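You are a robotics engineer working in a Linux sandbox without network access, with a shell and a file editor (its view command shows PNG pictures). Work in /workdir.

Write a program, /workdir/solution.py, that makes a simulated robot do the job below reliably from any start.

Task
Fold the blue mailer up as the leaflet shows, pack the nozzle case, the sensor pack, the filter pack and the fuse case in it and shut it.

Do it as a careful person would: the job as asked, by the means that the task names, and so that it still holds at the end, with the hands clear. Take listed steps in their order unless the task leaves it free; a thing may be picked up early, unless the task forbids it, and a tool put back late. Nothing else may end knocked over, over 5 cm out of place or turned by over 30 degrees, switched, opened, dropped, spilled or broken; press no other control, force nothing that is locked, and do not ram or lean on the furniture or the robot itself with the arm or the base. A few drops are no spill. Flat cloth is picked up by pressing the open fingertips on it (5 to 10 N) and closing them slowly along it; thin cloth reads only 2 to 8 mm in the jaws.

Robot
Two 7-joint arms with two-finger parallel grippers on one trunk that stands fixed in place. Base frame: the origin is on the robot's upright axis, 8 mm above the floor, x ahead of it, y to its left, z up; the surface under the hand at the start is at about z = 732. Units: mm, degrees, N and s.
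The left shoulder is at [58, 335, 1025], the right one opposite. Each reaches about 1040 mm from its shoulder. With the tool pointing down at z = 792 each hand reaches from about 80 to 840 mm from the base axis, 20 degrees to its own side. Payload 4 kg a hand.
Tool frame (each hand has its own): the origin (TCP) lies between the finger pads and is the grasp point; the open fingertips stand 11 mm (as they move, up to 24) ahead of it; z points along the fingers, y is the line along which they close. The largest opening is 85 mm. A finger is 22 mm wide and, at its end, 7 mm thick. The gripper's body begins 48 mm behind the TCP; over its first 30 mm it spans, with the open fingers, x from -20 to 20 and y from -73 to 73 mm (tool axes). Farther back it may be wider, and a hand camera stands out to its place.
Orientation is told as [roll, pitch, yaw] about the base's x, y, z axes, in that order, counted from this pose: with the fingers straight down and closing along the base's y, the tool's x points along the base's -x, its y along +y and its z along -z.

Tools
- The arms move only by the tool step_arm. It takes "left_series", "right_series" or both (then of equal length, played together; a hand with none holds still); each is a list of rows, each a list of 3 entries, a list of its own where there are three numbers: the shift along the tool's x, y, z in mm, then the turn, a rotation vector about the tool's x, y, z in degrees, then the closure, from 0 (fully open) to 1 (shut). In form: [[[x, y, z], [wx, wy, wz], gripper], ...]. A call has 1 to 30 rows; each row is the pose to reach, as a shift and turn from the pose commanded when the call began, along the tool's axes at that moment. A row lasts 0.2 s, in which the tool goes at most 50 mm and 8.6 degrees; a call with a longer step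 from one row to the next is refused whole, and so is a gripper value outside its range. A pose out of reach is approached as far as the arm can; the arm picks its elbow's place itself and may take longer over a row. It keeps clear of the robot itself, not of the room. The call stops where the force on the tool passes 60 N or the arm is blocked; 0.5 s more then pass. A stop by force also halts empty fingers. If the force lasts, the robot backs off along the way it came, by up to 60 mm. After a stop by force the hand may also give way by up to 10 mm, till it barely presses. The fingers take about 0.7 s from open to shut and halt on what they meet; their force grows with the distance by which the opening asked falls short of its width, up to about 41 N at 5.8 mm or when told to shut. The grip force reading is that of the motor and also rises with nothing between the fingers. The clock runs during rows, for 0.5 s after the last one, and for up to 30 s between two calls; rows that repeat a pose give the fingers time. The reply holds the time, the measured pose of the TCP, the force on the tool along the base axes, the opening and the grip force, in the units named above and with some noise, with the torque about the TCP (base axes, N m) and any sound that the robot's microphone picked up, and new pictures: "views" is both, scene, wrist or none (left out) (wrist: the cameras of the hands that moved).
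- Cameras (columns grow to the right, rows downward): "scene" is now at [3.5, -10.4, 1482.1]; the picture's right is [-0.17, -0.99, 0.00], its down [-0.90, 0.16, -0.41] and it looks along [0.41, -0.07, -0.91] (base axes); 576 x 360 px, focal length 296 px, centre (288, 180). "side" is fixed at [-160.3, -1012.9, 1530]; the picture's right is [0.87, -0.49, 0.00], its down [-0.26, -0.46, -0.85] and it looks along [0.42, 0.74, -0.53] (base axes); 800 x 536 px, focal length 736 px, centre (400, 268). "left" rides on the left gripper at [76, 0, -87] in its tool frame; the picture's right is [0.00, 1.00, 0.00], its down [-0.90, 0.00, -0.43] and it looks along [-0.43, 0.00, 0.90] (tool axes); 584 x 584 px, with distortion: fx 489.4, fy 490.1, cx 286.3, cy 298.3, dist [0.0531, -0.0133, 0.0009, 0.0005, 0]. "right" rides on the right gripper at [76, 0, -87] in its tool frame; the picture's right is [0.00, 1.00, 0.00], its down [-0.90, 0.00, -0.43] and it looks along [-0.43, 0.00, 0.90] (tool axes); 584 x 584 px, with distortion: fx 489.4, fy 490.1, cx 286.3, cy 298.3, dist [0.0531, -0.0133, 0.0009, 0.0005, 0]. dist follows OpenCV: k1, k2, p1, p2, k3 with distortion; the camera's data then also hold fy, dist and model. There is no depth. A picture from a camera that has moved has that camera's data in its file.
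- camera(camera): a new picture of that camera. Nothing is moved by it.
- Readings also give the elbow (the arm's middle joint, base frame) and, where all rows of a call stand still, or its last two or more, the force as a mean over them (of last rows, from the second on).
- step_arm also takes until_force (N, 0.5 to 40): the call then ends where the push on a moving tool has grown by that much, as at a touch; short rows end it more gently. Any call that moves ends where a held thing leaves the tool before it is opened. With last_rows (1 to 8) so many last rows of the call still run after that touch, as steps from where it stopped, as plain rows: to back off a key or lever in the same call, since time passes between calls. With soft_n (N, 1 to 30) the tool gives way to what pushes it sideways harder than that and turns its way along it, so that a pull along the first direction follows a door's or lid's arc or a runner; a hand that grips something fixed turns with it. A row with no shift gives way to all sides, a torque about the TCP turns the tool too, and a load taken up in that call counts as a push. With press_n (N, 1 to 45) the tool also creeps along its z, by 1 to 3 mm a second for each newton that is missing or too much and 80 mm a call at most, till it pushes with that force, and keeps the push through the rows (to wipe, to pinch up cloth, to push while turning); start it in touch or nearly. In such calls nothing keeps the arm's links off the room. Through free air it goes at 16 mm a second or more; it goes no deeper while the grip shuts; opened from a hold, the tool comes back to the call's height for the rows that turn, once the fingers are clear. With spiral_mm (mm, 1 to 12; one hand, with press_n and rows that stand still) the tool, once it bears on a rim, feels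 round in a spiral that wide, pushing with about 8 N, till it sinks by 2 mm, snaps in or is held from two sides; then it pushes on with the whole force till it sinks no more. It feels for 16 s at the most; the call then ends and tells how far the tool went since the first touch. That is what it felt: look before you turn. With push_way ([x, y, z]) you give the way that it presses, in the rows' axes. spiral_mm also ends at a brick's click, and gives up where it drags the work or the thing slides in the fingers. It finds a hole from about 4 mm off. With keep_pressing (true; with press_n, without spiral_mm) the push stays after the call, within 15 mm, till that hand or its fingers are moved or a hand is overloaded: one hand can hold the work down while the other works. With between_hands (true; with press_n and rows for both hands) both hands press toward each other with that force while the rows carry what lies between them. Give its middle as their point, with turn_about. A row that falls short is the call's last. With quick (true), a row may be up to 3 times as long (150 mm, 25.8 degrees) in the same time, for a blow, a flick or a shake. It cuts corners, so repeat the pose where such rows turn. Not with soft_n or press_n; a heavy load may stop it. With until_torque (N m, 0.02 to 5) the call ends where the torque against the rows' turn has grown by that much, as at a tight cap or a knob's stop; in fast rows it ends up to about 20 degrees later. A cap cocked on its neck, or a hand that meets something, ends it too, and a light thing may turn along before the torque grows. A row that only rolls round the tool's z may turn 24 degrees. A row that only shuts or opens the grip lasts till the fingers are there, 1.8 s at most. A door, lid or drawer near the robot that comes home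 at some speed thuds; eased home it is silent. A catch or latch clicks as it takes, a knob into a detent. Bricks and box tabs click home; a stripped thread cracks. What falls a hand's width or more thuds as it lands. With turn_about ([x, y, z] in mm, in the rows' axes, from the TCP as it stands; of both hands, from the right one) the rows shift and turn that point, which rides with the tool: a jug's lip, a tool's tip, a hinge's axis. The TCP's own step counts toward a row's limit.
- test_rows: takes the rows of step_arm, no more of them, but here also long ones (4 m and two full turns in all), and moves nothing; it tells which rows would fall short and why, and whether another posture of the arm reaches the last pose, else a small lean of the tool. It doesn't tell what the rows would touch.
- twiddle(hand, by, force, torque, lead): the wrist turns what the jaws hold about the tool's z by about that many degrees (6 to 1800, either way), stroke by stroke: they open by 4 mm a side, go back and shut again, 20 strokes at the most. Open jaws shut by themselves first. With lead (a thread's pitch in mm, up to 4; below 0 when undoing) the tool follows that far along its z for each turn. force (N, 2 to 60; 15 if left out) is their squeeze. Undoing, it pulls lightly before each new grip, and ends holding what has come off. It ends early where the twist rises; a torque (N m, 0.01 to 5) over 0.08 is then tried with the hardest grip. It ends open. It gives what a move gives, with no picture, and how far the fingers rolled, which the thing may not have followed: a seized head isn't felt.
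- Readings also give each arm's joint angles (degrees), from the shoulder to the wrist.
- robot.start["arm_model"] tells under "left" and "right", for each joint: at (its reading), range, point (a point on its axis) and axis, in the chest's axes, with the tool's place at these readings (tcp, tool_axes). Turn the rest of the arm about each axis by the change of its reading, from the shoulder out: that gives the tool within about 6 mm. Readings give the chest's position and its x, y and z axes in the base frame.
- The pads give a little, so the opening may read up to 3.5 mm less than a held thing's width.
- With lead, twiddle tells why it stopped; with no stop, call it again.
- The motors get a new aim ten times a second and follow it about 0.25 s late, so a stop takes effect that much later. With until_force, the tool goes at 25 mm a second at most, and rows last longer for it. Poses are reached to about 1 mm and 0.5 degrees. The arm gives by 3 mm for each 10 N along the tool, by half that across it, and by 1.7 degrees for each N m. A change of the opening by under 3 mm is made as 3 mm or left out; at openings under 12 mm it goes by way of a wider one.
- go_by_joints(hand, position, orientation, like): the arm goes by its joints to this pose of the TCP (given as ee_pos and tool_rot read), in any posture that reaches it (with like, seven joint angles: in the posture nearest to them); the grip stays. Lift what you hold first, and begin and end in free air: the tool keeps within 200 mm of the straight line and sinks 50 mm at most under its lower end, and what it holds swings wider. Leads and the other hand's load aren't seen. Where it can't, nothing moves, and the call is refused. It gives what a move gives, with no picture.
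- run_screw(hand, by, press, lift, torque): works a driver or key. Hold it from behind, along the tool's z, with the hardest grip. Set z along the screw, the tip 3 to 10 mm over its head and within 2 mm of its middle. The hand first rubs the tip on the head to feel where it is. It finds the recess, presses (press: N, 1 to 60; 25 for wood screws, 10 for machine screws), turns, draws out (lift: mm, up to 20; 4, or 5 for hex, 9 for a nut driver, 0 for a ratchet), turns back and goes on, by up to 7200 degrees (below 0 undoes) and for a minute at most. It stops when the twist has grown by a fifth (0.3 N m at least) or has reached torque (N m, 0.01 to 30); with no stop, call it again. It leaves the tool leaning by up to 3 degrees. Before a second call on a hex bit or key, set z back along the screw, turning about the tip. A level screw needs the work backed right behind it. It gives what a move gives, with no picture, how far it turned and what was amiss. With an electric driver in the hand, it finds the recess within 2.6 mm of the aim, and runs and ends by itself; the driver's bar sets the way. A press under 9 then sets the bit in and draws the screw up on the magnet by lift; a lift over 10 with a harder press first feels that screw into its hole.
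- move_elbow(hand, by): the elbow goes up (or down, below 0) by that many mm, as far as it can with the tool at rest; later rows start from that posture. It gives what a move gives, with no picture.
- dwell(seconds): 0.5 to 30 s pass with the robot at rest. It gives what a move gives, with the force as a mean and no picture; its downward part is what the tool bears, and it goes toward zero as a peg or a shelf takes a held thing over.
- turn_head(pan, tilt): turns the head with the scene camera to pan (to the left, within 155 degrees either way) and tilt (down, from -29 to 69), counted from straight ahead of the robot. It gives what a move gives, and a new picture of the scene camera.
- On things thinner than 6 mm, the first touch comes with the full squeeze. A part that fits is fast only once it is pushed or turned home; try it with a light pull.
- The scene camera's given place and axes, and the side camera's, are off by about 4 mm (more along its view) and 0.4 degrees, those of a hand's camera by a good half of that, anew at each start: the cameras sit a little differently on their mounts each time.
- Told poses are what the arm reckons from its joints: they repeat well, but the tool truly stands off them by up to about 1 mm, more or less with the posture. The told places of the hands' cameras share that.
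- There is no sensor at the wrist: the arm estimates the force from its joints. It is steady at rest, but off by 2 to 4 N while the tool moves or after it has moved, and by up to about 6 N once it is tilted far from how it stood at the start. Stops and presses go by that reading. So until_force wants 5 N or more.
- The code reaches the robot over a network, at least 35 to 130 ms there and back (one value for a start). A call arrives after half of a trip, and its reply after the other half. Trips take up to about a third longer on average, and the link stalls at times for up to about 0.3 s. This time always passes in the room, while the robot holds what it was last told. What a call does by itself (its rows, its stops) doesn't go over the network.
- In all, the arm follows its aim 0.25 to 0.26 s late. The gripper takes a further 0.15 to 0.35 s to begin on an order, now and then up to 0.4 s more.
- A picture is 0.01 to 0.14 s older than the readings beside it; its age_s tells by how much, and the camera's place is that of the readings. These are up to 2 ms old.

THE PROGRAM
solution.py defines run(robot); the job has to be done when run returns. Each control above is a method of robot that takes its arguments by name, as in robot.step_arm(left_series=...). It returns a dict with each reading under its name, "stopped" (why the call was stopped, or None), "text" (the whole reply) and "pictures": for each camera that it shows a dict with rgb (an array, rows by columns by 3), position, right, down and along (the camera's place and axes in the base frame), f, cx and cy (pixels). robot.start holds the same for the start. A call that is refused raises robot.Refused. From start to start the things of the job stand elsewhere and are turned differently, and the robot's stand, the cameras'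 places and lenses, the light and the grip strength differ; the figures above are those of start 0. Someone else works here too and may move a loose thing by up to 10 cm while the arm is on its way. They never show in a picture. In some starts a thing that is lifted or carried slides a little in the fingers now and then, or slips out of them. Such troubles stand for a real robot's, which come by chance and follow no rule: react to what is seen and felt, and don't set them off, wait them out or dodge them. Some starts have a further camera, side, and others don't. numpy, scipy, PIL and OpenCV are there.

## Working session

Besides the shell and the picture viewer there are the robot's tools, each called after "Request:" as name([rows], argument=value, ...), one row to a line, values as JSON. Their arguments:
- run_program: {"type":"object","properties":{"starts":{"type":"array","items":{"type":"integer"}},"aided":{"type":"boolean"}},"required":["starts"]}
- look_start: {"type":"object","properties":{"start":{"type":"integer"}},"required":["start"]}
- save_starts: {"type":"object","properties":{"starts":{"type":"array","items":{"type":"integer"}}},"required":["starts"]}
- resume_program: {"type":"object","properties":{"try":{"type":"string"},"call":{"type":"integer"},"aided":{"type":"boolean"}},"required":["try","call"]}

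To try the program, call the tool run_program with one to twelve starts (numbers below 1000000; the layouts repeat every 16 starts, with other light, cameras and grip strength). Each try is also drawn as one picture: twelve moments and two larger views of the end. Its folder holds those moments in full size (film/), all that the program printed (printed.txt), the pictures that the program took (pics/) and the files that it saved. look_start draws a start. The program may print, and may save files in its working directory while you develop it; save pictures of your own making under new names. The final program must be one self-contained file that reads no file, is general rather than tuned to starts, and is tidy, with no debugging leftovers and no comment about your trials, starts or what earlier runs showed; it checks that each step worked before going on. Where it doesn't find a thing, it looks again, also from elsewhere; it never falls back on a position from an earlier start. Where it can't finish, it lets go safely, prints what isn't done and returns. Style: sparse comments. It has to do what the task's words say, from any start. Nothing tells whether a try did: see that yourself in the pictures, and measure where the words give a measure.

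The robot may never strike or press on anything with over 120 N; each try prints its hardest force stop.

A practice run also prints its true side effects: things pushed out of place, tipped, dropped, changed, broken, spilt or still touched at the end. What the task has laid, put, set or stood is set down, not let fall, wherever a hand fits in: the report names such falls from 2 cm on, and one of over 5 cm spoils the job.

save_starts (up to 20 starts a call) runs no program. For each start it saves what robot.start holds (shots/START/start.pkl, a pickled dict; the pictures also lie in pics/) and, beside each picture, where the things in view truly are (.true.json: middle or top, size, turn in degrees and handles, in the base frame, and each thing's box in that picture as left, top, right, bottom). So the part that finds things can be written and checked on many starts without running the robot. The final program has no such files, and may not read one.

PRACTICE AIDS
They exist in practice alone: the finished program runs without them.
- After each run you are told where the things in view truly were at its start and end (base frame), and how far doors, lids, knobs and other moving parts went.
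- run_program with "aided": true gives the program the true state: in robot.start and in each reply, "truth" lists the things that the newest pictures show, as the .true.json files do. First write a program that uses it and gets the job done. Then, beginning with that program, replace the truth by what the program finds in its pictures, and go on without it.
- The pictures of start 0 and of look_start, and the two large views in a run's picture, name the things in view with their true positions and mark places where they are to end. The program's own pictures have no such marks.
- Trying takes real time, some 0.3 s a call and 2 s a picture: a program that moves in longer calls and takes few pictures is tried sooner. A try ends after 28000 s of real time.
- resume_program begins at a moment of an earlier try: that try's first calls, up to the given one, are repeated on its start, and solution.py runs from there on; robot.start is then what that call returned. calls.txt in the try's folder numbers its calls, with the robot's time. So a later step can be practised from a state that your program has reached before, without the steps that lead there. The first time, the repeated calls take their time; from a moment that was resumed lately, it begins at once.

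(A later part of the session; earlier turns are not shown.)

```bash
cd /workdir && cat p4_job.py
```

```text
HOME_POSTURE = [-35, 20, -25, 100, 10, 62, 0]
NEAR_REACH, FAR_REACH = 272, 700
# Heights of the fingertips: on a pack, carrying it over other packs, over the walls, and clear of the lid.
GRIP_HEIGHT, LOW_LANE, HIGH_LANE, CRUISE = 6, 30, 78, 230
BESIDE = 200
OVERLOOK = Pose([0, -20, 110], grip_axes(-90), 85)
BLANK_MIDDLE = 55


class Bench(Arms):
    """The arms at work on the mailer: what is known of it, and moves in its frame."""

    def __init__(self, robot):
        super().__init__(robot)
        self.state = {**dict.fromkeys(PANELS, 0.), 'x': 0., 'y': 0., 'z': 735., 'yaw': 0.}
        self.casts, self.views, self.packs, self.folds = {}, {}, {}, {}
        self.locked, self.packed = set(), set()
        self.backdrop = np.False_
        self.top = self.taken = self.goal = self.facing = self.front_hand = None

    @property
    def frame(self):
        return mailer_frame(self.state)

    def believe(self, place):
        self.state.update(x=place.origin[0], y=place.origin[1], yaw=place.yaw)

    def at(self, hand):
        return self.frame.get(self.aim[hand])

    def move(self, hand, poses, speed=200):
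        self.go({hand: [self.frame.put(pose) for pose in poses]}, speed)

    def obstacles(self, but=None):
        raised = [corners for corners in panel_corners(self.state) if corners[:, 2].max() > self.state['z'] + 8]
        return raised + [pack.corners() for name, pack in self.packs.items() if name != but]

    def travel(self, hand, pose):
        """Goes straight to a pose, or over the top of the mailer where that is in the way."""
        now, obstacles = self.aim[hand], self.obstacles()
        if all(clearance(now.towards(pose, t, hand), obstacles) > 2 for t in np.linspace(0.05, 1, 20)):
            self.go({hand: [pose]})
        else:
            self.go({hand: [end.raised(self.state['z'] + CRUISE - end.tip[2]) for end in (now, pose)] + [pose]})

    def view(self, camera):
        picture = self.robot.camera(camera=camera)['pictures'][camera]
        cast = self.casts.setdefault(camera, colour_cast(camera, picture['rgb']))
        if camera in HANDS:
            self.views[camera] = View(camera, picture, cast, fingers=finger_corners(self.measured(camera)))
        else:
            self.views[camera] = View(camera, picture, cast, self.backdrop)
        return self.views[camera]

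    def look(self, *searches):
        """Finds the mailer anew. Each search names creases that may have changed, with angles to try."""
        views = [self.view(camera) for camera in ('scene', *HANDS)]
        found = [fitted(views, self.state, searches)]
        if misfit(views[0], found[0]) > 0.02:
            yaws = self.state['yaw'] + np.arange(-180, 180, 5)
            found.append(fitted(views, best_place(views[0], self.state, yaws), searches))
        self.state = max(found, key=lambda state: support(views, state) + 200 * (state is found[0]))

    def look_again(self):
        before = self.frame
        self.look()
        if np.abs(rectangle(self.frame, 200, 110) - rectangle(before, 200, 110)).max() > 8:
            raise Setback('the mailer has moved')

    def approach(self, hand, pose):
        """Comes to a pose above the work and makes sure that the mailer still lies there."""
        self.move(hand, [pose])
        if misfit(self.view('scene'), self.state) > 0.04:
            self.look_again()

    def packs_in(self, view, wanted=()):
        pads = np.array([aim.tip + aim.R @ (0, sign * (aim.w / 2 + 3), -behind) - view.position
                         for aim in self.aim.values() for sign in (1, -1) for behind in (10, 30)])

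        def possible(point):
            ray = point + 16 * Z - view.position
            on_finger = np.linalg.norm(np.cross(pads, ray), axis=1).min() < 13 * np.linalg.norm(ray)
            in_reach = min(stretch(hand, point) for hand in HANDS) < FAR_REACH + 150
            return ROOM.read(self.top & ~self.taken, point) and in_reach and not on_finger

        return find_packs(view, self.state, possible, wanted)

    def inspect(self, *searches):
        """Looks the mailer and the table over with both hands out of the way."""
        self.stand_by()
        self.look(*searches)
        scene = self.views['scene']
        if misfit(scene, self.state) > 0.15:
            raise Setback('the mailer does not look as expected')
        for name, pack in self.packs_in(scene).items():
            known = self.packs.setdefault(name, pack)
            gone = sampled(scene.table, scene.project(known.at(0, 0, 16), self.state)[None, None])[0, 0]
            if gone and np.linalg.norm(pack.origin - known.origin) < 130:
                self.packs[name] = pack

    def go_home(self, hand):
        self.last = self.robot.go_by_joints(hand=hand, position=[400, -470 * SIDE[hand], 990], orientation=[0, 0, 180],
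                                            like=HOME_POSTURE)
        self.aim[hand] = self.measured(hand, self.aim[hand].w)

    def station(self, hand):
        """Above the mailer on the hand's own side, with its camera looking at it."""
        side = SIDE[hand]
        middle = vec(np.clip(self.state['x'] - 10, 370, 560), np.clip(self.frame.at(0, BLANK_MIDDLE, 0)[1], -130, 130),
                     self.state['z'])
        return Pose(middle + vec(0, -160 * side, CRUISE), grip_axes(-80 * side, 0, -8 * side), 85)

    def stand_by(self):
        """Takes the hands to their stations, and rights an arm whose wrist or elbow has swung over."""
        self.go({hand: [self.station(hand)] for hand in HANDS})
        for hand in HANDS:
            if np.abs(np.subtract(self.last[hand + '_joint angles'], HOME_POSTURE)[:6]).max() > 70:
                self.go({hand: [self.aim[hand].moved(vec(0, -250 * SIDE[hand], 20))]})
                self.go_home(hand)
                self.go({hand: [self.station(hand)]})
            self.settle(hand)

    def holds(self, hand):
        return self.last[hand + '_grip_width'] > self.aim[hand].w + 1.4

    def lower_pack(self, hand):
        aim = self.aim[hand]
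        rows = [self.row(hand, aim.raised(z)) for z in np.linspace(0, self.state['z'] + GRIP_HEIGHT - aim.tip[2], 10)]
        self.last = self.robot.step_arm(**{hand + '_series': rows}, until_force=8)
        self.aim[hand], self.carrier = self.measured(hand, aim.w), None

    def withdraw(self):
        """Lets go of whatever the hands hold or press, and draws them up."""
        if self.carrier:
            self.lower_pack(self.carrier)
        for hand in sorted(HANDS, key=lambda hand: -self.aim[hand].tip[2]):
            width = min(self.measured(hand).w + 16, 85) if self.holds(hand) else self.aim[hand].w
            for _ in range(3):
                free = self.measured(hand).opened(width)
                rise = np.clip(self.state['z'] + CRUISE - free.tip[2], 0, 110)
                with suppress(Setback, self.robot.Refused):
                    self.go({hand: [free] * 4 + [free.moved((Z - free.R[:, 2]) * rise / 2)]}, 80)
                    break

    def feel(self, hand, pose):
        """Lets the fingertips down on the surface at pose, and tells how high they then stand."""
        self.move(hand, [pose.raised(6)])
        for depth in (4, 7, 10):
            self.move(hand, [pose.raised(-depth)], 25)
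            height = self.frame.local(self.measured(hand, pose.w).tip)[2]
            if height > pose.tip[2] - depth + 1.8:
                return height
        raise Setback('the fingers feel no surface')

    def press(self, poses, force):
        """Presses the fingertips of one or both hands down; the poses are those of the first touch."""
        self.go({hand: [self.frame.put(pose.raised(5))] for hand, pose in poses.items()})
        free = {hand: self.load(hand) for hand in poses}
        depth = dict.fromkeys(poses, 0.4 * force)
        for _ in range(4):
            self.go({hand: [self.frame.put(pose.raised(-depth[hand]))] for hand, pose in poses.items()}, 30)
            missing = {hand: force + free[hand] - self.load(hand) for hand in poses}
            if max(missing.values()) < 4:
                return
            depth = {hand: depth[hand] + min(6, 0.4 * missing[hand]) for hand in poses}
        raise Setback('the fingers find nothing to press on')

    def hold(self, hand, pose, force=38):
        self.approach(hand, pose.raised(80))
        self.press({hand: pose}, force)
        self.look_again()


class Handling(Bench):
    """Finds, grips and carries the packs."""

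    def sight(self, camera, name):
        seen = self.packs_in(self.view(camera), [name])
        self.packs.update(seen)
        return name in seen

    def hand_for(self, name):
        return 'left' if self.packs[name].origin[1] > 0 else 'right'

    def search(self, name, first='left'):
        """Looks for a pack round the mailer, in it and over both ends of the table."""
        self.stand_by()
        self.look()
        for hand in (first, OTHER[first]):
            side, station = SIDE[hand], self.station(hand)
            outward = [Pose([x, -y * side, self.state['z'] + 270], grip_axes(90 * side), 85)
                       for x, y in ((400, 250), (560, 280), (460, 460))]
            inside = [self.frame.put(OVERLOOK)] if len(self.locked) == 2 else []
            for pose in [station] + inside + outward:
                self.travel(hand, pose)
                if self.sight(hand, name):
                    return self.travel(hand, station)
            self.travel(hand, station)
        if not self.sight('scene', name):
            raise Setback(f'the {name} is nowhere to be seen')

    def relocate(self, name, hand, near):
        self.travel(hand, near.raised(self.state['z'] + CRUISE - near.tip[2]).opened(85))
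        if not self.sight(hand, name):
            self.search(name, hand)

    def grasp(self, name):
        """Open jaws round a pack, if they fit then as it is to be packed, and its width between them."""
        pack, hand, obstacles = self.packs[name], self.hand_for(name), self.obstacles(but=name)
        side, leaflet = SIDE[hand], np.minimum(ROOM.distances(self.taken), 50)
        away = pack.origin[:2] - SHOULDER * (1, -side)
        lean = np.interp(np.linalg.norm(away), [NEAR_REACH - 135, NEAR_REACH, FAR_REACH, FAR_REACH + 135], [-27, 0, 0, 30])
        # The wrist cannot turn its camera through the bearing of its own shoulder.
        shoulder = np.degrees(np.arctan2(away[1] * side, -away[0])) % 360
        for lengthwise, gap in itertools.product((SPOTS[name][1], not SPOTS[name][1]), (16, 7)):
            turns = wrapped(-side * pack.yaw + 90 * lengthwise + 45, 180) - 45 + vec(0, -180, 180)
            poses = [Pose(pack.at(0, 0, GRIP_HEIGHT - CARD / 2), grip_axes(-side * b), min(pack.size[1 - lengthwise] + gap, 85))
                     for b in turns if max(shoulder - 340, -205) < b < min(shoulder - 25, 140)]
            for pose in sorted(poses, key=lambda pose: -ROOM.read(leaflet, pose.tip + 80 * pose.R[:, 0])):
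                pose = pose.turned(pose.tip, vec(away[1], -away[0], 0) / np.linalg.norm(away), lean)
                if min(clearance(pose.raised(z), obstacles) for z in (0, 50, 100)) > 2.5:
                    return pose, pack.size[1 - lengthwise]
        return None

    def pull_clear(self, name):
        """Draws a hemmed-in pack away from its neighbours with a fingertip."""
        pack, hand, obstacles = self.packs[name], self.hand_for(name), self.obstacles(but=name)
        away = (pack.origin - edge_points(obstacles)) * (1, 1, 0)
        away = (away / (np.linalg.norm(away, axis=1, keepdims=True) + 5) ** 5).sum(0)
        away *= 40 / np.linalg.norm(away)
        bearings = (90, 0, -90) if abs(pack.origin[1]) > 200 else (180, 90, 0, -90)
        touches = [Pose(pack.at(0, 0, pack.size[2]) + away / 8, grip_axes(b * SIDE[hand]), 0) for b in bearings]
        touch = max(touches, key=lambda pose: min(clearance(pose.raised(z), obstacles) for z in (0, 80)))
        self.relocate(name, hand, touch)
        if np.linalg.norm(self.packs[name].origin - pack.origin) > 6 or not clearance(touch, obstacles):
            return
        self.go({hand: [touch.raised(80), touch.raised(8)]}, 80)
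        self.press({hand: self.frame.get(touch)}, 10)
        self.go({hand: [self.aim[hand].moved(away)]}, 30)
        self.go({hand: [self.aim[hand].raised(90)]})
        self.packs[name] = Pack(pack.origin + 0.8 * away, pack.yaw, pack.size)
        self.go({hand: [self.aim[hand].opened(85)] * 4})
        self.look()
        self.sight(hand, name)

    def pick(self, name):
        """Comes down on a pack in stages, looking again at each, and grips it."""
        height, hand = 100, self.hand_for(name)
        for _ in range(10):
            if hand != self.hand_for(name):
                self.travel(hand, self.station(hand))
            before, hand, grasp = self.packs[name], self.hand_for(name), self.grasp(name)
            if grasp is None:
                self.pull_clear(name)
                height = 100
                continue
            wide, width = grasp
            if not height:
                break
            self.travel(hand, wide.raised(height).opened(85) if height == 100 else wide.raised(height))
            if not self.sight(hand, name):
                self.relocate(name, hand, wide)
            moved = np.linalg.norm(self.packs[name].origin - before.origin)
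            height = 100 if moved > 25 else 0 if height < 100 and moved < 6 else 35
        else:
            raise Setback(f'the fingers cannot get at the {name}')
        self.travel(hand, wide.raised(25))
        self.go({hand: [wide.raised(25)] * 2 + [wide]}, 80)
        self.go({hand: [wide.opened(width - 3)] * 4})
        if not self.holds(hand) or abs(self.measured(hand).w - width) > 3:
            raise Setback(f'the fingers have missed the {name}')
        self.packed.discard(name)
        self.carrier = hand
        return hand, self.aim[hand]

    def carry(self, name, poses, speed=150):
        hand = self.carrier
        try:
            self.go({hand: poses}, speed)
        finally:
            self.packs[name] = Pack([*self.aim[hand].tip[:2], self.state['z']], self.packs[name].yaw, self.packs[name].size)
            if not self.holds(hand):
                self.carrier = None
        if not self.carrier:
            raise Setback(f'the {name} has slipped out of the fingers')

    def way_out(self, hand):
        """Leads a held pack to just above the open table, over the mailer's walls if need be."""
        now = self.aim[hand]
        low = now.raised(self.state['z'] + LOW_LANE - now.tip[2])
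        if not self.state['front'] or abs(now.tip[1] - self.state['y']) > BESIDE - 5:
            return [low]
        beside = low.moved(Y * (self.state['y'] - BESIDE * SIDE[hand] - now.tip[1]))
        return [low.raised(HIGH_LANE - LOW_LANE), beside.raised(HIGH_LANE - LOW_LANE), beside]


class Setup(Handling):
    """Finds everything, makes room and brings the mailer to where both hands can fold it."""

    def survey(self):
        self.backdrop = np.False_
        for hand in HANDS:
            self.go_home(hand)
        for pan, tilt in ((0, 58), (25, 58), (-25, 58), (0, 45)):
            self.robot.turn_head(pan=pan, tilt=tilt)
            view = self.view('scene')
            self.state = refined([view], best_place(view, self.state, range(0, 360, 6)), {'x': 20, 'y': 20, 'z': 12, 'yaw': 6})
            if misfit(view, self.state) < 0.06:
                break
        else:
            raise Setback('the flat mailer is not in sight')
        mailer = ndimage.binary_dilation(filled(view.card.shape, view.outlines(self.state)), iterations=5)
        self.backdrop = ndimage.binary_dilation(view.card & ~mailer, iterations=3)
        self.calibrate(view)
        self.top, self.taken = table_map(view, self.state)
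        self.packs = self.packs_in(view)
        self.inspect()
        for name in PACKS:
            if name not in self.packs:
                self.search(name)
        self.plan_places()

    def calibrate(self, scene):
        """Learns how the cameras sit from views of the blank, and the table's height by touch."""
        views, middle = [scene], np.clip(self.frame.at(0, BLANK_MIDDLE, 0), (400, -110, 0), (530, 110, 2000))
        for bearing, offset in ((-170, (-110, 120, 230)), (0, (60, 120, 230)), (90, (0, 140, 270))):
            self.go({hand: [Pose(middle + offset * vec(1, -side, 1), grip_axes(-bearing * side), 85)]
                     for hand, side in SIDE.items()})
            self.wait(0.5)
            views += [self.view(hand) for hand in HANDS]
        mounts = {(view.camera, i): (4 if i < 3 else 0.4) * (0.55 if view.camera in HANDS else 1)
                  for view in views for i in range(6)}
        loose, unfixed = {**mounts, 'x': 20, 'y': 20, 'yaw': 5}, dict.fromkeys(mounts, 0.)
        state = refined(views, {**self.state, **unfixed}, {**loose, 'z': 12})
        if max(misfit(view, state) for view in views) > 0.04:
            raise Setback('the views of the blank disagree')
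        self.state, heights = state, []
        for hand, pose in self.drag_poses(0).items():
            self.approach(hand, pose.raised(40))
            heights.append(self.feel(hand, pose) - CARD)
            self.approach(hand, pose.raised(40))
        self.state = refined(views, {**state, **unfixed, 'z': state['z'] + max(heights)}, loose)

    def plan_places(self):
        """Where the mailer is to lie: sideways on for its long walls, then with its lid to the back."""
        x, y = ROOM.grid[..., 0], ROOM.grid[..., 1]
        edge = x[self.top & (np.abs(y) < 10)].min()
        leaflet = x[self.taken & (np.abs(y) < 330) & (x > edge + 250)].min(initial=2000)
        yaw = 0 if abs(wrapped(self.state['yaw'])) < 90 else 180
        self.goal = Frame([max(min(460, leaflet - 255), edge + 125), -BLANK_MIDDLE * cosd(yaw), self.state['z']], yaw)
        self.facing = Frame([max(min(445, leaflet - 240), edge + 90), 0, self.state['z']], -90)
        self.front_hand = 'left' if yaw else 'right'

    def at_goal(self, place):
        shift = self.goal.origin - place.origin
        return -14 < shift[0] < 32 and abs(shift[1]) < 35 and abs(wrapped(self.goal.yaw - place.yaw)) < 8

    def stroke(self, place, lost=0):
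        """The blank's places along the next drag, away from the leaflet first; lost is the fingers' slip."""
        now, goal = (Frame(frame.at(0, BLANK_MIDDLE, 0), frame.yaw) for frame in (place, self.goal))
        if goal.origin[0] < now.origin[0] - 20:
            goal = Frame([goal.origin[0], *now.origin[1:]], now.yaw)
        elif abs(wrapped(goal.yaw - now.yaw)) > 50:
            goal = now.towards(goal, 0.5)
        length = np.linalg.norm(rectangle(goal, 130, 130) - rectangle(now, 130, 130), axis=1).mean()
        middles = [now.towards(goal, t) for t in np.linspace(0, 1 + lost / length + lost / 100, 9)]
        return [Frame(middle.at(0, -BLANK_MIDDLE, 0), middle.yaw) for middle in middles]

    def drag_poses(self, angle):
        middle = Frame(self.frame.at(0, BLANK_MIDDLE, 0), angle)
        return {hand: self.frame.get(middle.put(Pose([0, -92 * side, CARD], grip_axes(-70 * side), 85)))
                for hand, side in SIDE.items()}

    def drag_blank(self):
        places = self.stroke(self.frame, 10)
        poses = self.drag_poses((places[0].yaw - places[-1].yaw) / 2)
        self.go({hand: [self.frame.put(pose.raised(40))] for hand, pose in poses.items()})
        self.approach('left', poses['left'].raised(40))
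        self.press(poses, 15)
        self.go({hand: [place.put(self.at(hand)) for place in places[1:]] for hand in HANDS}, 30)
        self.go({hand: [self.aim[hand].raised(40)] for hand in HANDS}, 100)
        self.believe(self.stroke(self.frame)[-1])

    def lead_mailer(self):
        """Takes the mailer by its front wall and slides it to its place."""
        hand, start = self.front_hand, self.frame
        grip = Pose([0, -56.5, 28], grip_axes(90 - 90 * SIDE[hand]), 0)
        self.approach(hand, grip.opened(34).raised(70))
        self.move(hand, [grip.opened(w) for w in (34, 24, 18, 14, 10, 6, 0, 0, 0)], 100)
        if not self.holds(hand):
            raise Setback('the fingers have missed the front wall')
        self.go({hand: [start.towards(self.goal, t).put(grip.raised(0.5)) for t in np.linspace(0.1, 1, 10)]}, 80)
        self.believe(self.goal)
        self.move(hand, [grip.opened(34)] * 4 + [grip.opened(34).raised(80)], 100)

    def work_area(self):
        """The part of the table that the mailer and the hands folding it have yet to sweep over."""
        places = [self.frame]
        while not self.at_goal(places[-1]):
            places += self.stroke(places[-1])
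        places += [places[-1].towards(self.facing, t) for t in np.linspace(0, 1, 9)]
        flat = {**dict.fromkeys(PANELS, 0.), 'z': 0}
        return ROOM.cover([corners for place in places for corners in panel_corners(
            {**flat, 'x': place.origin[0], 'y': place.origin[1], 'yaw': place.yaw})])

    def set_aside(self, name, grip):
        """Sets the held pack down on the nearest free spot that is easy to reach."""
        hand, others = self.carrier, [self.packs[other].corners() for other in self.packs.keys() - {name}]
        margins = [ROOM.distances(self.work_area()) - 85, ROOM.distances(ROOM.cover(others)) - 75,
                   3 * (ROOM.distances(~self.top) - 60), ROOM.distances(self.taken) - 130,
                   170 - np.abs(stretch(hand, ROOM.grid) - 470), 230 - np.abs(ROOM.grid[..., 1] + 300 * SIDE[hand])]
        cost = np.linalg.norm(ROOM.grid - grip.tip[:2], axis=2) - 30 * np.minimum(margins, 0).sum(0)
        spot, bearing = ROOM.grid.reshape(-1, 2)[cost.argmin()], grip.angles(hand)[2]
        down = Pose([*spot, self.state['z'] + GRIP_HEIGHT + 1], turn(Z, np.clip(bearing, -105, 105) - bearing) @ grip.R, grip.w)
        self.carry(name, self.way_out(hand) + [down.raised(LOW_LANE - GRIP_HEIGHT), down], 100)
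        self.carrier, free = None, down.opened(min(down.w + 18, 85))
        self.go({hand: [free] * 4 + [free.raised(25), down.raised(110).opened(85)]})
        self.sight(hand, name)

    def make_room(self):
        """Sets aside one pack that is in the way; false if there is none."""
        room = ROOM.distances(self.work_area())
        for name in sorted(self.packs.keys() - self.packed, key=lambda name: -abs(self.packs[name].origin[1])):
            if min(ROOM.read(room, corner) for corner in self.packs[name].corners()) < 32:
                hand, grip = self.pick(name)
                self.set_aside(name, grip)
                self.travel(hand, self.station(hand))
                return True
        return False

    def arrange(self):
        """Brings the mailer to its place with room round it, unless its lid already overhangs the front wall."""
        for _ in range(15):
            if len(self.locked) == 2 and (self.at_goal(self.frame) or self.state['lid'] > -5):
                return
            if not self.make_room():
                if self.at_goal(self.frame):
                    return
                if self.state['front'] > 62:
                    self.lead_mailer()
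                else:
                    self.drag_blank()
            self.inspect()
        raise Setback('the mailer does not come to its place')


class Walls(Setup):
    """Raises the long walls. The card springs back, so each crease is folded well past its angle."""

    def pry(self, hand, crease, length, squeeze, top):
        """Bears on the edge of a flat panel and lifts it by friction, till a finger fits under it."""
        def edge(inset, z):
            reach = np.sqrt(length ** 2 - z ** 2) - inset
            return crease.finger(crease.point * (1, 1, 0) + reach * crease.out + Z * z * (1 - inset / length), 90)

        self.move(hand, [edge(-7, 0).raised(70)])
        floor = self.feel(hand, edge(-7, 0))
        rises = [z for z in (-1.5, -1.5, -1, 0, 1, 2, 3.5, 6, 9, 14, 20, 27, 35, 45, 60, 80) if z < top] + [top] * 7
        way = [edge(0, -1.5), edge(squeeze / 2, -1.5)] + [edge(squeeze, z) for z in rises]
        self.move(hand, [pose.raised(floor) for pose in way], 100)
        self.move(hand, [edge(0, top * 0.7), edge(-10, 0).raised(top / 2), edge(-10, 3)], 150)

    def next_fold(self, name, first, wanted):
        """How far to fold a crease, from how far it sprang back the last time."""
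        if name in self.folds and self.state[name] > wanted - 30:
            self.folds[name] = min(self.folds[name] + (wanted - self.state[name]) / 0.65, 170)
        else:
            self.folds[name] = first
        return self.folds[name]

    def raise_front(self):
        hand, rest = self.front_hand, self.state['front']
        x = -35 * SIDE[hand]
        crease, fold = Crease([x, -56.5, 1.3], -Y), self.next_fold('front', 149, 85)

        def push(angle):
            slope = np.interp(angle, [15, 45, 70, 120], [90, 65, 62, 72])
            if angle > 62:
                return crease.finger(crease.face(angle, 45), slope)
            return crease.finger(crease.face(angle, np.interp(angle, [15, 45], [54, 57])) - 13.5 * crease.along(slope), slope)

        self.hold(OTHER[hand], Pose([x, 25, 7.5], grip_axes(90, 0, 25), 85))
        if rest < 15:
            self.pry(hand, crease, 57, 10, 35)
        else:
            self.move(hand, [push(15).moved(vec(0, -12, 70))])
        self.move(hand, [push(15).moved(-9 * Y)] + [push(a) for a in (15, 15, 17, *np.arange(20, fold, 5), fold)], 80)
        self.wait(5)
        self.move(hand, [push(a) for a in np.arange(fold - 10, 64, -15)] + [push(65).moved(vec(0, -30, 70))], 150)
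        self.move(OTHER[hand], [self.at(OTHER[hand]).raised(90)])

    def front_is_up(self):
        self.inspect({'front': range(0, 110, 4)})
        return self.state['front'] > 78

    def raise_back(self):
        """The lid meets the holding hand on the way, which sets it back out of the way of later steps."""
        hand, rest = OTHER[self.front_hand], self.state['back']
        crease, fold = Crease([0, 56.5, 1.3], Y), self.next_fold('back', 158, 83)

        def wedge(angle):
            slope = np.interp(angle, [6, 20, 45], [80, 50, 45])
            return crease.finger(crease.face(angle, np.interp(angle, [6, 40, 75], [215, 213, 208]))
                                 - np.interp(angle, [6, 20], [14, 20]) * crease.along(slope), slope)

        def push(angle):
            return crease.finger(crease.face(angle, 52), 45)

        self.hold(OTHER[hand], Pose([0, -9, 7], grip_axes(-90, 0, -22), 85))
        if rest < 40:
            if rest < 8:
                self.pry(hand, crease, 217, 6, 105)
            else:
                self.move(hand, [wedge(6).moved(vec(0, 20, 150)), wedge(6).moved(20 * Y)])
            self.move(hand, [wedge(a) for a in range(6, 79, 4)], 150)
        else:
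            self.move(hand, [push(40).moved(vec(0, 200, 130)), push(40).moved(vec(0, 90, 10)), push(40)])
        self.move(hand, [push(78)], 100)
        self.move(hand, [push(a) for a in (*np.arange(80, fold, 5), fold)], 80)
        self.wait(5)
        self.move(hand, [push(a) for a in np.arange(fold - 20, 64, -15)]
                  + [push(65).moved(vec(0, 70, 30)), push(65).moved(vec(0, 170, 130))], 150)
        self.move(OTHER[hand], [self.at(OTHER[hand]).raised(100)])

    def back_is_up(self):
        self.inspect({'back': range(0, 100, 6), 'lid': range(-42, 13, 6)}, *({ear: range(-54, 1, 6)} for ear in EARS))
        if self.state['back'] > 75:
            self.goal = self.facing
        return self.goal.yaw == self.facing.yaw
```

```bash
cd /workdir && cat p5_sides.py p6_lid.py
```

```text
def across_side(side, pad, lean, w, forward=10):
    """Jaws astride a side wall; pad is the inner fingertip's distance from the middle and its height."""
    R = turn(Y, side * lean) @ grip_axes(90, 0, -forward)
    tip = vec(side * pad[0], 0, pad[1] + 11 * sind(forward))
    return Pose(tip + vec(side * cosd(lean), 0, -sind(lean)) * w / 2, R, w)


def rolling(side, angle, radius, outer_pad, lean=0, rise=0):
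    """The inner finger on a side's inner wall, which points along angle (270 is straight down)."""
    hinge = vec(np.interp(angle, [165, 270], [96, 91.4]), np.interp(angle, [165, 270], [60, 59]) + rise)
    pad = hinge + radius * vec(cosd(angle), sind(angle)) + 1.3 * vec(sind(angle), -cosd(angle))
    return across_side(side, pad, lean, (outer_pad - pad[0]) / cosd(lean))


class Sides(Walls):
    """Turns the ears in and rolls the side walls over them."""

    def fold_ear(self, hand, wall):
        side, back = SIDE[hand], wall == 'back'
        end = 1 if back else -1
        crease = Crease([95 * side, end * (56.5 + 16 * cosd(self.state[wall])), 14], X * side, -Y * end)

        def push(angle):
            R = grip_axes(90 - 90 * side, side * back * np.interp(angle, [60, 120], [45, 0]),
                          np.interp(angle, [20, 80, 140, 165], [0, -15, -15, -22] if back else [0, 0, 0, 8]))
            return Pose(crease.point + 40 * crease.along(angle) + 13.8 * crease.behind(angle), R, 0)

        first = min(self.state[f'{hand} {wall} ear'], 45) - 25
        beside = push(first).moved(45 * side * X)
        self.move(hand, [beside.raised(100), beside, push(first)])
        self.move(hand, [push(a) for a in range(-75, 166, 15) if a > first], 150)
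        self.wait(3)
        self.move(hand, [push(a) for a in range(150, 69, -15)]
                  + [push(60).moved(20 * side * X), push(60).moved(vec(50 * side, 0, 100))], 150)
        self.state[f'{hand} {wall} ear'] = 92

    def fold_ears(self, hand):
        side = SIDE[hand]
        self.hold(OTHER[hand], Pose([-25 * side, -5, 7.5], grip_axes(90 + 90 * side, -25 * side), 0))
        for wall in ('back', 'front'):
            self.fold_ear(hand, wall)
        self.move(OTHER[hand], [self.at(OTHER[hand]).raised(100)])

    def ears_are_in(self, hand):
        ears = [ear for ear in EARS if hand in ear]
        self.inspect(*({ear: range(-54, 61, 6)} for ear in ears))
        for ear in ears:
            angle, plainness = ear_angle([self.views[camera] for camera in HANDS], self.state, ear)
            self.state[ear] = angle if plainness > 0.45 else min(self.state[ear], 60)
        return min(self.state[ear] for ear in ears) > 85

    def hold_ears(self, hand):
        """Pinches both ears of one end and draws them down, just so far that the long walls stand upright."""
        down = Pose([95 * SIDE[hand], 0, CARD], grip_axes(-90), 0)
        pinch = down.raised(max(0.9 * (88.5 - (self.state['front'] + self.state['back']) / 2), 1))
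        self.approach(hand, pinch.opened(40).raised(100))
        self.move(hand, [pinch.opened(40).raised(12), pinch.opened(20).raised(4)] + [pinch.opened(12)] * 2 + [pinch] * 4)
        self.move(hand, [down.raised(-14)], 30)
        self.state.update(front=88, back=88)
        self.look_again()
        if not self.holds(hand):
            raise Setback('the fingers have missed the ears')

    def hold_side(self, hand):
        down = Pose([95 * SIDE[hand], 0, CARD], grip_axes(-90), 0)
        self.approach(hand, down.opened(30).raised(100))
        self.move(hand, [down.opened(30).raised(12), down.opened(20).raised(3)] + [down.raised(1)] * 4)
        self.move(hand, [down.raised(-12)], 30)
        self.look_again()

    def lift_side(self, hand):
        """Lifts the side's far end, which also breaks in its top crease, then pushes it up and over."""
        side = SIDE[hand]
        foot, top = Crease([98 * side, 0, 1.3], X * side), Crease([96 * side, 0, 59], X * side)

        def end(x, z, slope=90):
            return foot.finger(vec(x * side, 0, z), slope)

        def wedge(angle):
            stops = [1, 5, 12, 22, 35]
            return foot.finger(foot.face(angle, np.interp(angle, stops, [116, 108, 94, 88, 86])),
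                               np.interp(angle, stops, [85, 70, 52, 50, 45]))

        def over(angle):
            return top.finger(top.face(angle, np.interp(angle, [95, 165], [30, 34])), np.interp(angle, [100, 165], [45, 90]))

        self.move(hand, [end(225, 70)])
        floor = self.feel(hand, end(225, 0))
        way = ([(217.5, -1.5), (213.5, -1.5)] + [(210.5, z) for z in (-1.5, -1.5, -1, 0, 1, 2, 3.5, 6, 9, 14)]
               + [(209.5, 20), (207.5, 30), (203, 40), (196, 49), (186, 56, 88)] + [(174, 58, 85)] * 5)
        give = len(self.locked) * foot.out
        self.move(hand, [end(*stop).moved(floor * Z - give) for stop in way], 70)
        self.move(hand, [end(200, 40), end(218, 15), end(224, 3)], 150)
        self.move(hand, [wedge(a).raised(floor + 1.5) for a in (1, 5, 12, 17, 22)], 100)
        self.move(hand, [wedge(a) for a in (28, 35, 42, 48)], 100)
        self.move(hand, [wedge(a) for a in (56, 64, 72, 80, 88)], 100)
        self.move(hand, [over(a) for a in range(95, 166, 10)], 100)
        self.move(hand, [across_side(side, (63, 67), 0, 0)], 100)
        self.move(hand, [rolling(side, 168, 35, 116)] * 2 + [rolling(side, 180, 41, 112, 8)], 50)

    def gather_side(self, hand):
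        """Presses the top crease of a side that has sprung back half rolled up, and gets the jaws astride it."""
        side = SIDE[hand]
        foot, top = Crease([98 * side, 0, 1.3], X * side), Crease([96.5 * side, 0, 59], X * side)

        def astride(angle):
            lean, w = np.interp(angle, [45, 80], [35, 8]), np.interp(angle, [45, 80], [40, 55])
            pad = foot.face(angle, 50) - w * foot.along(-lean)
            return across_side(side, (pad[0] * side, pad[2]), lean, w)

        up = [foot.finger(foot.face(angle, radius), 45) for angle, radius in ((25, 50), (45, 50), (65, 50), (90, 52), (90, 60))]
        over = [top.finger(top.face(slope + 90, 12), slope).raised(-depth)
                for slope, depth in ((45, 0), (60, 2), (75, 6), (100, 11))]
        beside = up[0].moved(40 * foot.out)
        self.move(hand, [beside.raised(90), beside])
        self.move(hand, up, 60)
        self.move(hand, over, 30)
        self.wait(3)
        self.move(hand, over[::-1] + up[:0:-1], 100)
        self.move(hand, [astride(35).moved(vec(20 * side, 0, 70))] * 2 + [astride(35)])
        self.move(hand, [astride(angle) for angle in range(44, 81, 9)], 60)

    def roll_side(self, hand):
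        """Rolls the inner wall against the outer one, wipes it down in a light pinch and seats the tabs."""
        side, self.clicks = SIDE[hand], 0
        self.move(hand, [rolling(side, 195, 42, 104, 8), rolling(side, 210, 44, 101, 4)], 50)
        self.move(hand, [rolling(side, *stop) for stop in ((225, 46, 102), (240, 48, 104, -5), (250, 49, 106, -9))], 25)
        self.wait(2)
        pinch = rolling(side, 270, 49, 105.5, -9, 3.5)
        self.move(hand, [rolling(side, 258, 49, 105.5, -9, 2)] * 3 + [pinch.opened(12.5)] * 5, 25)
        for w, depth in ((12.5, 10), (9.4, 17)):
            if not self.clicks:
                self.move(hand, [self.at(hand).opened(w)] * 3 + [pinch.opened(w).raised(-depth)], 15)
        free, strip = pinch.opened(30).raised(-6), across_side(side, (93, 61), 0, 0, 0)
        self.move(hand, [free] * 5 + [free.raised(66), strip.raised(18)], 100)
        self.press({hand: strip}, 28)
        self.wait(2)
        self.move(hand, [strip.raised(60)])

    def fold_side(self, hand):
        other = OTHER[hand]
        if other in self.locked:
            self.hold_side(other)
        else:
            self.hold_ears(other)
        if self.state[hand + ' outer'] > 30 and self.state[hand + ' top'] + self.state[hand + ' inner'] > 75:
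            self.gather_side(hand)
        else:
            self.lift_side(hand)
        self.roll_side(hand)
        self.state.update({hand + ' outer': 90, hand + ' top': 90, hand + ' inner': 90, 'front': 90, 'back': 89})
        free = self.frame.get(self.measured(other, 0)).opened(30)
        self.move(other, [free] * 5 + [free.raised(90)], 100)

    def side_is_locked(self, hand):
        outer, top, inner = (f'{hand} {part}' for part in ('outer', 'top', 'inner'))
        self.inspect({outer: range(0, 91, 15), top: range(0, 91, 30), inner: range(0, 91, 30)})
        if self.clicks and self.state[outer] > 84:
            self.state.update(dict.fromkeys((outer, top, inner, hand + ' front ear', hand + ' back ear'), 90))
            self.locked.add(hand)
            self.clicks = 0
        return hand in self.locked


LID = Crease([0, 56.5, 58.5], Z, -Y)
LID_DEPTH = 109.3
CLEAR_OF_LID = 4


def lid_grip(x, lid, height, w=0, lean=0):
    """Jaws astride the lid, this far up from its crease, with the camera on the outer side."""
    return Pose(LID.point + x * X + height * LID.along(lid), turn(X, lid) @ grip_axes(180 * (x < 0), lean), w)


def flap_grip(lid, flap, w, height=124):
    """Jaws astride the bent flap. The wrist leans outwards, which keeps the elbow away from the head."""
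    return lid_grip(42, lid, height, w, 26).turned(LID.point + LID_DEPTH * LID.along(lid), X, flap)


def wing_push(side, lid, angle):
    give = np.interp(angle, [0, 40, 110, 150], [0, 5, 5, 0]) * LID.along(lid + 90)
    crease = Crease(LID.point + 87 * side * X + 64 * LID.along(lid) + give, X * side, LID.along(lid + 90))
    R = turn(X, -12) @ grip_axes(90, side * np.interp(angle, [0, 90], [25, 15]),
                                 -np.interp(angle, [0, 90, 150], [0, 5, 12]))
    return Pose(crease.point + np.interp(angle, [0, 60], [33, 36]) * crease.along(angle)
                + np.interp(angle, [0, 45, 90], [12.5, 10, 7]) * crease.behind(angle), R, 0)


def lid_push(lid, inset, lean, w):
    """Jaws astride the flap's crease, the far fingertip on the lid this far from it."""
    R = turn(X, lean) @ grip_axes(0)
    return Pose(LID.face(lid, LID_DEPTH - inset) - w / 2 * LID.behind(lean), R, w)


class Lid(Sides):
    """Bends the wings and the flap, fills the box and shuts it."""

    def lid_slope(self):
        return self.state['lid'] + self.state['back'] - 90

    def bend_wing(self, hand):
        side, other, lid = SIDE[hand], OTHER[hand], self.lid_slope()
        grip, to_lid = lid_grip(-22 * side, -12, 98), LID.along(lid) - LID.along(-12)
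        astride, half, grip = grip.moved(160 * to_lid).opened(55), grip.moved(115 * to_lid), grip.moved(70 * to_lid)
        above = Pose(astride.tip + 85 * LID.along(-12), turn(X, 12) @ grip.R, 55)
        self.move(hand, [wing_push(side, lid, -25).moved(vec(90 * side, 10, 100))])
        self.approach(other, above)
        self.move(other, [astride, half.opened(30), grip.opened(10), grip, grip, grip])
        if not self.holds(other):
            raise Setback('the fingers have missed the lid')
        self.look({'lid': range(-36, -7, 4), 'flap': (0, 10)})
        lid = self.lid_slope()
        self.move(hand, [wing_push(side, lid, -25).moved(50 * side * X), wing_push(side, lid, -25)])
        self.move(hand, [wing_push(side, lid, a) for a in range(-20, 161, 15)], 80)
        self.wait(3)
        self.move(hand, [wing_push(side, lid, a) for a in range(150, 44, -15)]
                  + [wing_push(side, lid, 45).moved(vec(70 * side, 0, 100))])
        self.move(other, [grip.opened(20)] * 3 + [half.opened(55), above])
        self.state[hand + ' wing'] = 88

    def wing_is_bent(self, hand):
        self.inspect({hand + ' wing': range(0, 111, 5)})
        return self.state[hand + ' wing'] > 86

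    def hold_box(self):
        R = grip_axes(180, -25)
        self.hold('left', Pose(vec(-99.5, -5, 60) + 4 * R[:, 0], R, 60), 35)

    def release_box(self):
        free = self.frame.get(self.measured('left'))
        self.move('left', [free.raised(3), free.raised(70)], 100)

    def bend_flap(self):
        astride = flap_grip(-12, 0, 40).moved(150 * (LID.along(self.lid_slope()) - LID.along(-12)))
        self.hold_box()
        self.move('right', [astride.moved(vec(30, 0, 60)), astride] + [flap_grip(-27, 8, w) for w in (15, 0, 0, 0, 0)])
        self.move('right', [flap_grip(-26 - flap / 8, flap, 0) for flap in range(12, 97, 6)])
        self.wait(2)
        self.move('right', [flap_grip(-36, 80, 10), flap_grip(-32, 60, 20), flap_grip(-27, 45, 40),
                            flap_grip(-27, 45, 40, 190)])
        self.state['flap'] = 50
        self.release_box()

    def flap_is_bent(self):
        self.inspect({'flap': range(0, 91, 6), 'lid': range(-40, 1, 5)})
        return self.state['flap'] > 38

    def spread_packs(self, hand):
        """Parts the two end packs with the backs of the fingers, to leave room for those in the middle."""
        middle = Pose([*BOX_MIDDLE, 9], OVERLOOK.R, 0)
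        self.travel(hand, self.frame.put(OVERLOOK))
        self.approach(hand, middle.raised(70))
        self.move(hand, [middle.raised(70)] * 3 + [middle])
        self.move(hand, [middle.opened(w) for w in (20, 30, 38, 46, 52, 58, 58, 58, 58, 45, 45)] + [middle.opened(45).raised(70)])

    def slide(self, hand, name):
        """How far a held pack sits off the middle of the pads, as its label tells."""
        jaws = self.measured(hand)
        seen = labelled_packs(self.views[hand], self.state, jaws.tip[2] - GRIP_HEIGHT - 1)
        return min([(doubt, (pack.origin - jaws.tip) @ jaws.R[:, 0]) for doubt, found, pack in seen
                    if found == name and np.linalg.norm(pack.origin - jaws.tip) < 22], default=(0, 0))[1]

    def pick_squarely(self, name):
        """Grips a pack as it is to go into the box, setting it down elsewhere first if it lies awkwardly."""
        for _ in range(3):
            hand, grip = self.pick(name)
            if -grip.R[2, 2] > cosd(2) and abs(grip.w - self.packs[name].size[1 - SPOTS[name][1]]) < 5:
                return hand, grip
            self.set_aside(name, grip)
        raise Setback(f'the {name} cannot be gripped squarely')

    def lower_in(self, name, hand, width):
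        """Carries the held pack over the side wall and down to its spot."""
        x, y = SPOTS[name][0]

        def through(*points):
            return [self.frame.put(Pose(point, OVERLOOK.R, width)) for point in points]

        self.look_again()
        beside, short = BESIDE * SIDE[hand], min(y, CLEAR_OF_LID)
        self.carry(name, self.way_out(hand) + through((beside, -20, LOW_LANE), (beside, -20, HIGH_LANE),
                                                      (x, -20, HIGH_LANE), (x, short, HIGH_LANE)), 200)
        self.look_again()
        slide, z = self.slide(hand, name), CARD + GRIP_HEIGHT + 0.3
        self.carry(name, through((x, short + slide, HIGH_LANE), (x, short + slide, HIGH_LANE - 40),
                                 (x, y + slide, z + 22), (x, y + slide, z + 8)), 100)
        self.carry(name, through((x, y + slide, z)), 25)
        if self.frame.get(self.measured(hand)).tip[2] > z + 5:
            raise Setback(f'something lies under the {name}')

    def put_in(self, name):
        (x, y), lengthwise = SPOTS[name]
        hand, grip = self.pick_squarely(name)
        try:
            self.lower_in(name, hand, grip.w)
        except Setback:
            if self.carrier:
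                self.set_aside(name, grip)
            # A pack that has slipped out just above its spot lies where it should.
            if np.linalg.norm(self.at(hand).tip - (x, y, 0)) > 40:
                raise
        self.carrier, free = None, self.at(hand).opened(grip.w + 8)
        above = free.moved(vec(0, min(CLEAR_OF_LID - y, 0), HIGH_LANE - free.tip[2]))
        self.move(hand, [free] * 4 + [free.raised(max(31 - free.tip[2], 0)), above], 100)
        yaw = self.state['yaw'] + 90 * (not lengthwise)
        self.packs[name] = Pack(self.frame.at(x, y, CARD / 2), yaw, self.packs[name].size)
        inside = self.packed | {name}
        if inside == {other for other in SPOTS if not SPOTS[other][1]}:
            self.spread_packs(hand)
        self.move(hand, [OVERLOOK] * 2)
        self.look()
        seen = self.packs_in(self.views[hand], inside)
        self.packs.update(seen)
        self.packed |= inside & seen.keys()
        self.move(hand, [Pose([160 * SIDE[hand], -40, 200], OVERLOOK.R, 85)])

    def lies_well(self, name):
        """Whether a pack is in the box and leaves room for the other packs, the wings and the flap."""
        corners = np.array([self.frame.local(corner)[:2] for corner in self.packs[name].corners()])
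        spot = vec(*SPOTS[name][0])
        inwards = (spot - corners.mean(0)) @ np.sign(spot - BOX_MIDDLE)
        return inwards < 8 and (corners > (-85, -48)).all() and (corners < (85, 58)).all()

    def missing(self, last):
        names = list(PACKS)
        return [name for name in names[:names.index(last) + 1] if name not in self.packed]

    def pack(self, name):
        self.put_in(self.missing(name)[0])

    def is_packed(self, name):
        self.inspect()
        self.packed = set(filter(self.lies_well, self.packed))
        return not self.missing(name)

    def tuck_flap(self):
        """One finger pushes the lid over while the other bends the flap, so that it passes inside the front wall."""
        first = min(self.lid_slope(), 50)
        start = lid_push(first, 10, -12, 70).moved(12 * LID.behind(first))
        self.move('right', [start.moved(65 * LID.along(-12)), start])
        free = self.load('right')
        self.move('right', [lid_push(lid, 10, -12, 70) for lid in np.linspace(first, 50, 10)], 80)
        if self.load('right') > free + 9:
            raise Setback('a wing has caught on a side wall')
        self.move('right', [lid_push(50, 10, -12, w) for w in (64, 58, 52, 47, 42, 42, 42)])
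        way = [(51, 22, 4, 42), (53, 37, 12, 42), (57, 45, 17, 42), (62, 46, 19, 42), (67, 45, 20, 42), (74, 40, 18, 42),
               (79, 36, 12, 50), (83, 34, 5, 60), (86, 32, 0, 64)]
        self.move('right', [lid_push(*stop) for stop in way], 40)
        self.wait(2)
        self.move('right', [self.at('right').raised(50)], 100)
        self.state.update(lid=82, flap=96)
        self.look({'lid': range(-30, 91, 6), 'flap': (45, 60, 100)})

    def shut(self):
        self.hold_box()
        if self.state['lid'] < 68:
            self.tuck_flap()
        if self.state['lid'] < 68:
            raise Setback('the flap has missed the inside of the front wall')
        top = Pose([0, -35, 58], grip_axes(0), 0)
        self.move('right', [top.raised(55)] * 4)
        self.move('right', [top.raised(5)], 40)
        self.press({'right': top}, 12)
        self.wait(4)
        self.move('right', [top.raised(100)])
        self.state.update(lid=90, flap=90)
        self.release_box()

    def is_shut(self):
        self.inspect({'lid': range(-30, 91, 4), 'flap': (60, 90)})
        return self.state['lid'] + self.state['back'] > 176
```

```bash
cd /workdir && cat p9_run.py; cat b.sh; cat lint.py
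```

```text
class Job(Lid):
    def steps(self):
        """Each step: what it is for, its moves, and the check that tells whether they worked."""
        def each(text, act, check, things):
            return [(text.format(thing), partial(act, thing), partial(check, thing)) for thing in things]

        return [('find the mailer and the packs', self.survey, lambda: self.goal is not None),
                ('raise the front wall', self.raise_front, self.front_is_up),
                ('raise the back wall', self.raise_back, self.back_is_up),
                *each('turn the {} ears in', self.fold_ears, self.ears_are_in, HANDS),
                *each('lock the {} side', self.fold_side, self.side_is_locked, HANDS),
                *each('bend the {} wing', self.bend_wing, self.wing_is_bent, HANDS),
                ('bend the flap', self.bend_flap, self.flap_is_bent),
                *each('pack the {}', self.pack, self.is_packed, PACKS),
                ('shut the lid', self.shut, self.is_shut)]

    def guarded(self, action):
        try:
            return action()
        except (Setback, self.robot.Refused) as trouble:
            print('Setback:', trouble)
            self.withdraw()
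            return False

    def attempt(self, act, check):
        def arranged_act():
            if self.goal:
                self.arrange()
            act()

        for _ in range(8):
            self.guarded(arranged_act)
            if self.guarded(check):
                return True
        return False


def run(robot):
    job = Job(robot)
    steps = job.steps()
    for i, (_, act, check) in enumerate(steps):
        if not job.attempt(act, check):
            job.withdraw()
            print('Not done:', ', '.join(what for what, _, _ in steps[i:]))
            return
    print('The mailer is folded, packed and shut.')
#!/bin/bash
# usage: b.sh [stop] [resume checkpoint]
cd /workdir; echo "{\"stop\": ${1:-99}, \"resume\": \"$2\", \"shift\": ${3:-0}}" > cfg.json
cat p[1-9]*.py dev.py > solution.py; python3 -m py_compile solution.py
import ast,builtins,sys,symtable,re
src=''.join(open(f).read() for f in sorted(__import__('glob').glob('/workdir/p[1-9]*.py')))
t=symtable.symtable(src,'s','exec'); top={s.get_name() for s in t.get_symbols() if s.is_assigned() or s.is_imported() or s.is_namespace()}
used=set()
def walk(t):
    for s in t.get_symbols():
        if s.is_global() and s.is_referenced():
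            used.add(s.get_name())
            if s.get_name() not in top and not hasattr(builtins,s.get_name()): print('undefined',s.get_name(),t.get_name())
        if t.get_type()=='function' and s.is_local() and not s.is_referenced() and not s.get_name().startswith(('_','.')) and not any(s.get_name() in [x.get_name() for x in c.get_symbols()] for c in t.get_children()): print('unused local',s.get_name(),t.get_name())
    for c in t.get_children(): walk(c)
walk(t); print('unused globals',top-used-{'run'})
tree=ast.parse(src)
defs={n.name for c in ast.walk(tree) if isinstance(c,ast.ClassDef) for n in c.body if isinstance(n,ast.FunctionDef)}
st={n.attr for n in ast.walk(tree) if isinstance(n,ast.Attribute) and isinstance(n.ctx,ast.Store)}
ld={n.attr for n in ast.walk(tree) if isinstance(n,ast.Attribute) and isinstance(n.ctx,ast.Load)}
sl={n.attr for n in ast.walk(tree) if isinstance(n,ast.Attribute) and isinstance(n.value,ast.Name) and n.value.id=='self'}
print('undefined self.',sl-defs-st); print('unused attrs',{d for d in defs|st if d not in ld and not d.startswith('__')})
print('long',[i+1 for i,l in enumerate(src.split('\n')) if len(l)>120].__len__(), 'lines',src.count('\n'))
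```

```bash
cd /workdir && cat ed.py; grep -n '.\{121,\}' p[1-9]*.py
```

```text
def sub(f,a,b):
    s=open(f).read(); assert s.count(a)==1,(f,a,s.count(a)); open(f,'w').write(s.replace(a,b))
def fn(f,name,new):
    """replace a def (method or function) by new text"""
    import re
    s=open(f).read(); m=re.search(r'^( *)def '+name+r'\(.*?(?=\n\n+(?:\1|)(?:def |class |@|[A-Z_]+ = )|\n*\Z)',s,re.S|re.M); assert m,name
    open(f,'w').write(s[:m.start()]+new.strip('\n')+s[m.end():])
p3_vision.py:95:        points, normals = np.c_[columns, rows][size > 0.1][:30000], (normals[size > 0.1] / size[size > 0.1, None])[:30000]
p3_vision.py:160:    return sum(view.vote[::2, ::2][filled(view.vote[::2, ::2].shape, [o / 2 for o in view.outlines(state, corners)])].sum()
p3_vision.py:271:    hue, strength, light = cv2.split(cv2.cvtColor(cv2.GaussianBlur(np.float32(view.rgb), (0, 0), 0.8), cv2.COLOR_RGB2HSV))
p3_vision.py:273:    return outlines_above(cv2.medianBlur(strength, 3), np.arange(0.08, 0.85, 0.06), 1200 if view.camera in HANDS else 120)
p3_vision.py:299:                    apart, (x, y, yaw) = box_fit(view, state, outline, lambda x, y, yaw: pack(x, y, yaw + quarter).corners())
p4_job.py:214:        lean = np.interp(np.linalg.norm(away), [NEAR_REACH - 135, NEAR_REACH, FAR_REACH, FAR_REACH + 135], [-27, 0, 0, 30])
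p4_job.py:219:            poses = [Pose(pack.at(0, 0, GRIP_HEIGHT - CARD / 2), grip_axes(-side * b), min(pack.size[1 - lengthwise] + gap, 85))
p4_job.py:283:            self.packs[name] = Pack([*self.aim[hand].tip[:2], self.state['z']], self.packs[name].yaw, self.packs[name].size)
p4_job.py:309:            self.state = refined([view], best_place(view, self.state, range(0, 360, 6)), {'x': 20, 'y': 20, 'z': 12, 'yaw': 6})
p4_job.py:416:        down = Pose([*spot, self.state['z'] + GRIP_HEIGHT + 1], turn(Z, np.clip(bearing, -105, 105) - bearing) @ grip.R, grip.w)
p4_job.py:482:            return crease.finger(crease.face(angle, np.interp(angle, [15, 45], [54, 57])) - 13.5 * crease.along(slope), slope)
p5_sides.py:59:        self.move(hand, [pinch.opened(40).raised(12), pinch.opened(20).raised(4)] + [pinch.opened(12)] * 2 + [pinch] * 4)
p5_sides.py:87:            return top.finger(top.face(angle, np.interp(angle, [95, 165], [30, 34])), np.interp(angle, [100, 165], [45, 90]))
p5_sides.py:113:        up = [foot.finger(foot.face(angle, radius), 45) for angle, radius in ((25, 50), (45, 50), (65, 50), (90, 52), (90, 60))]
p6_lid.py:92:        self.move(hand, [middle.opened(w) for w in (20, 30, 38, 46, 52, 58, 58, 58, 58, 45, 45)] + [middle.opened(45).raised(70)])
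p6_lid.py:184:        way = [(51, 22, 4, 42), (53, 37, 12, 42), (57, 45, 17, 42), (62, 46, 19, 42), (67, 45, 20, 42), (74, 40, 18, 42),
```

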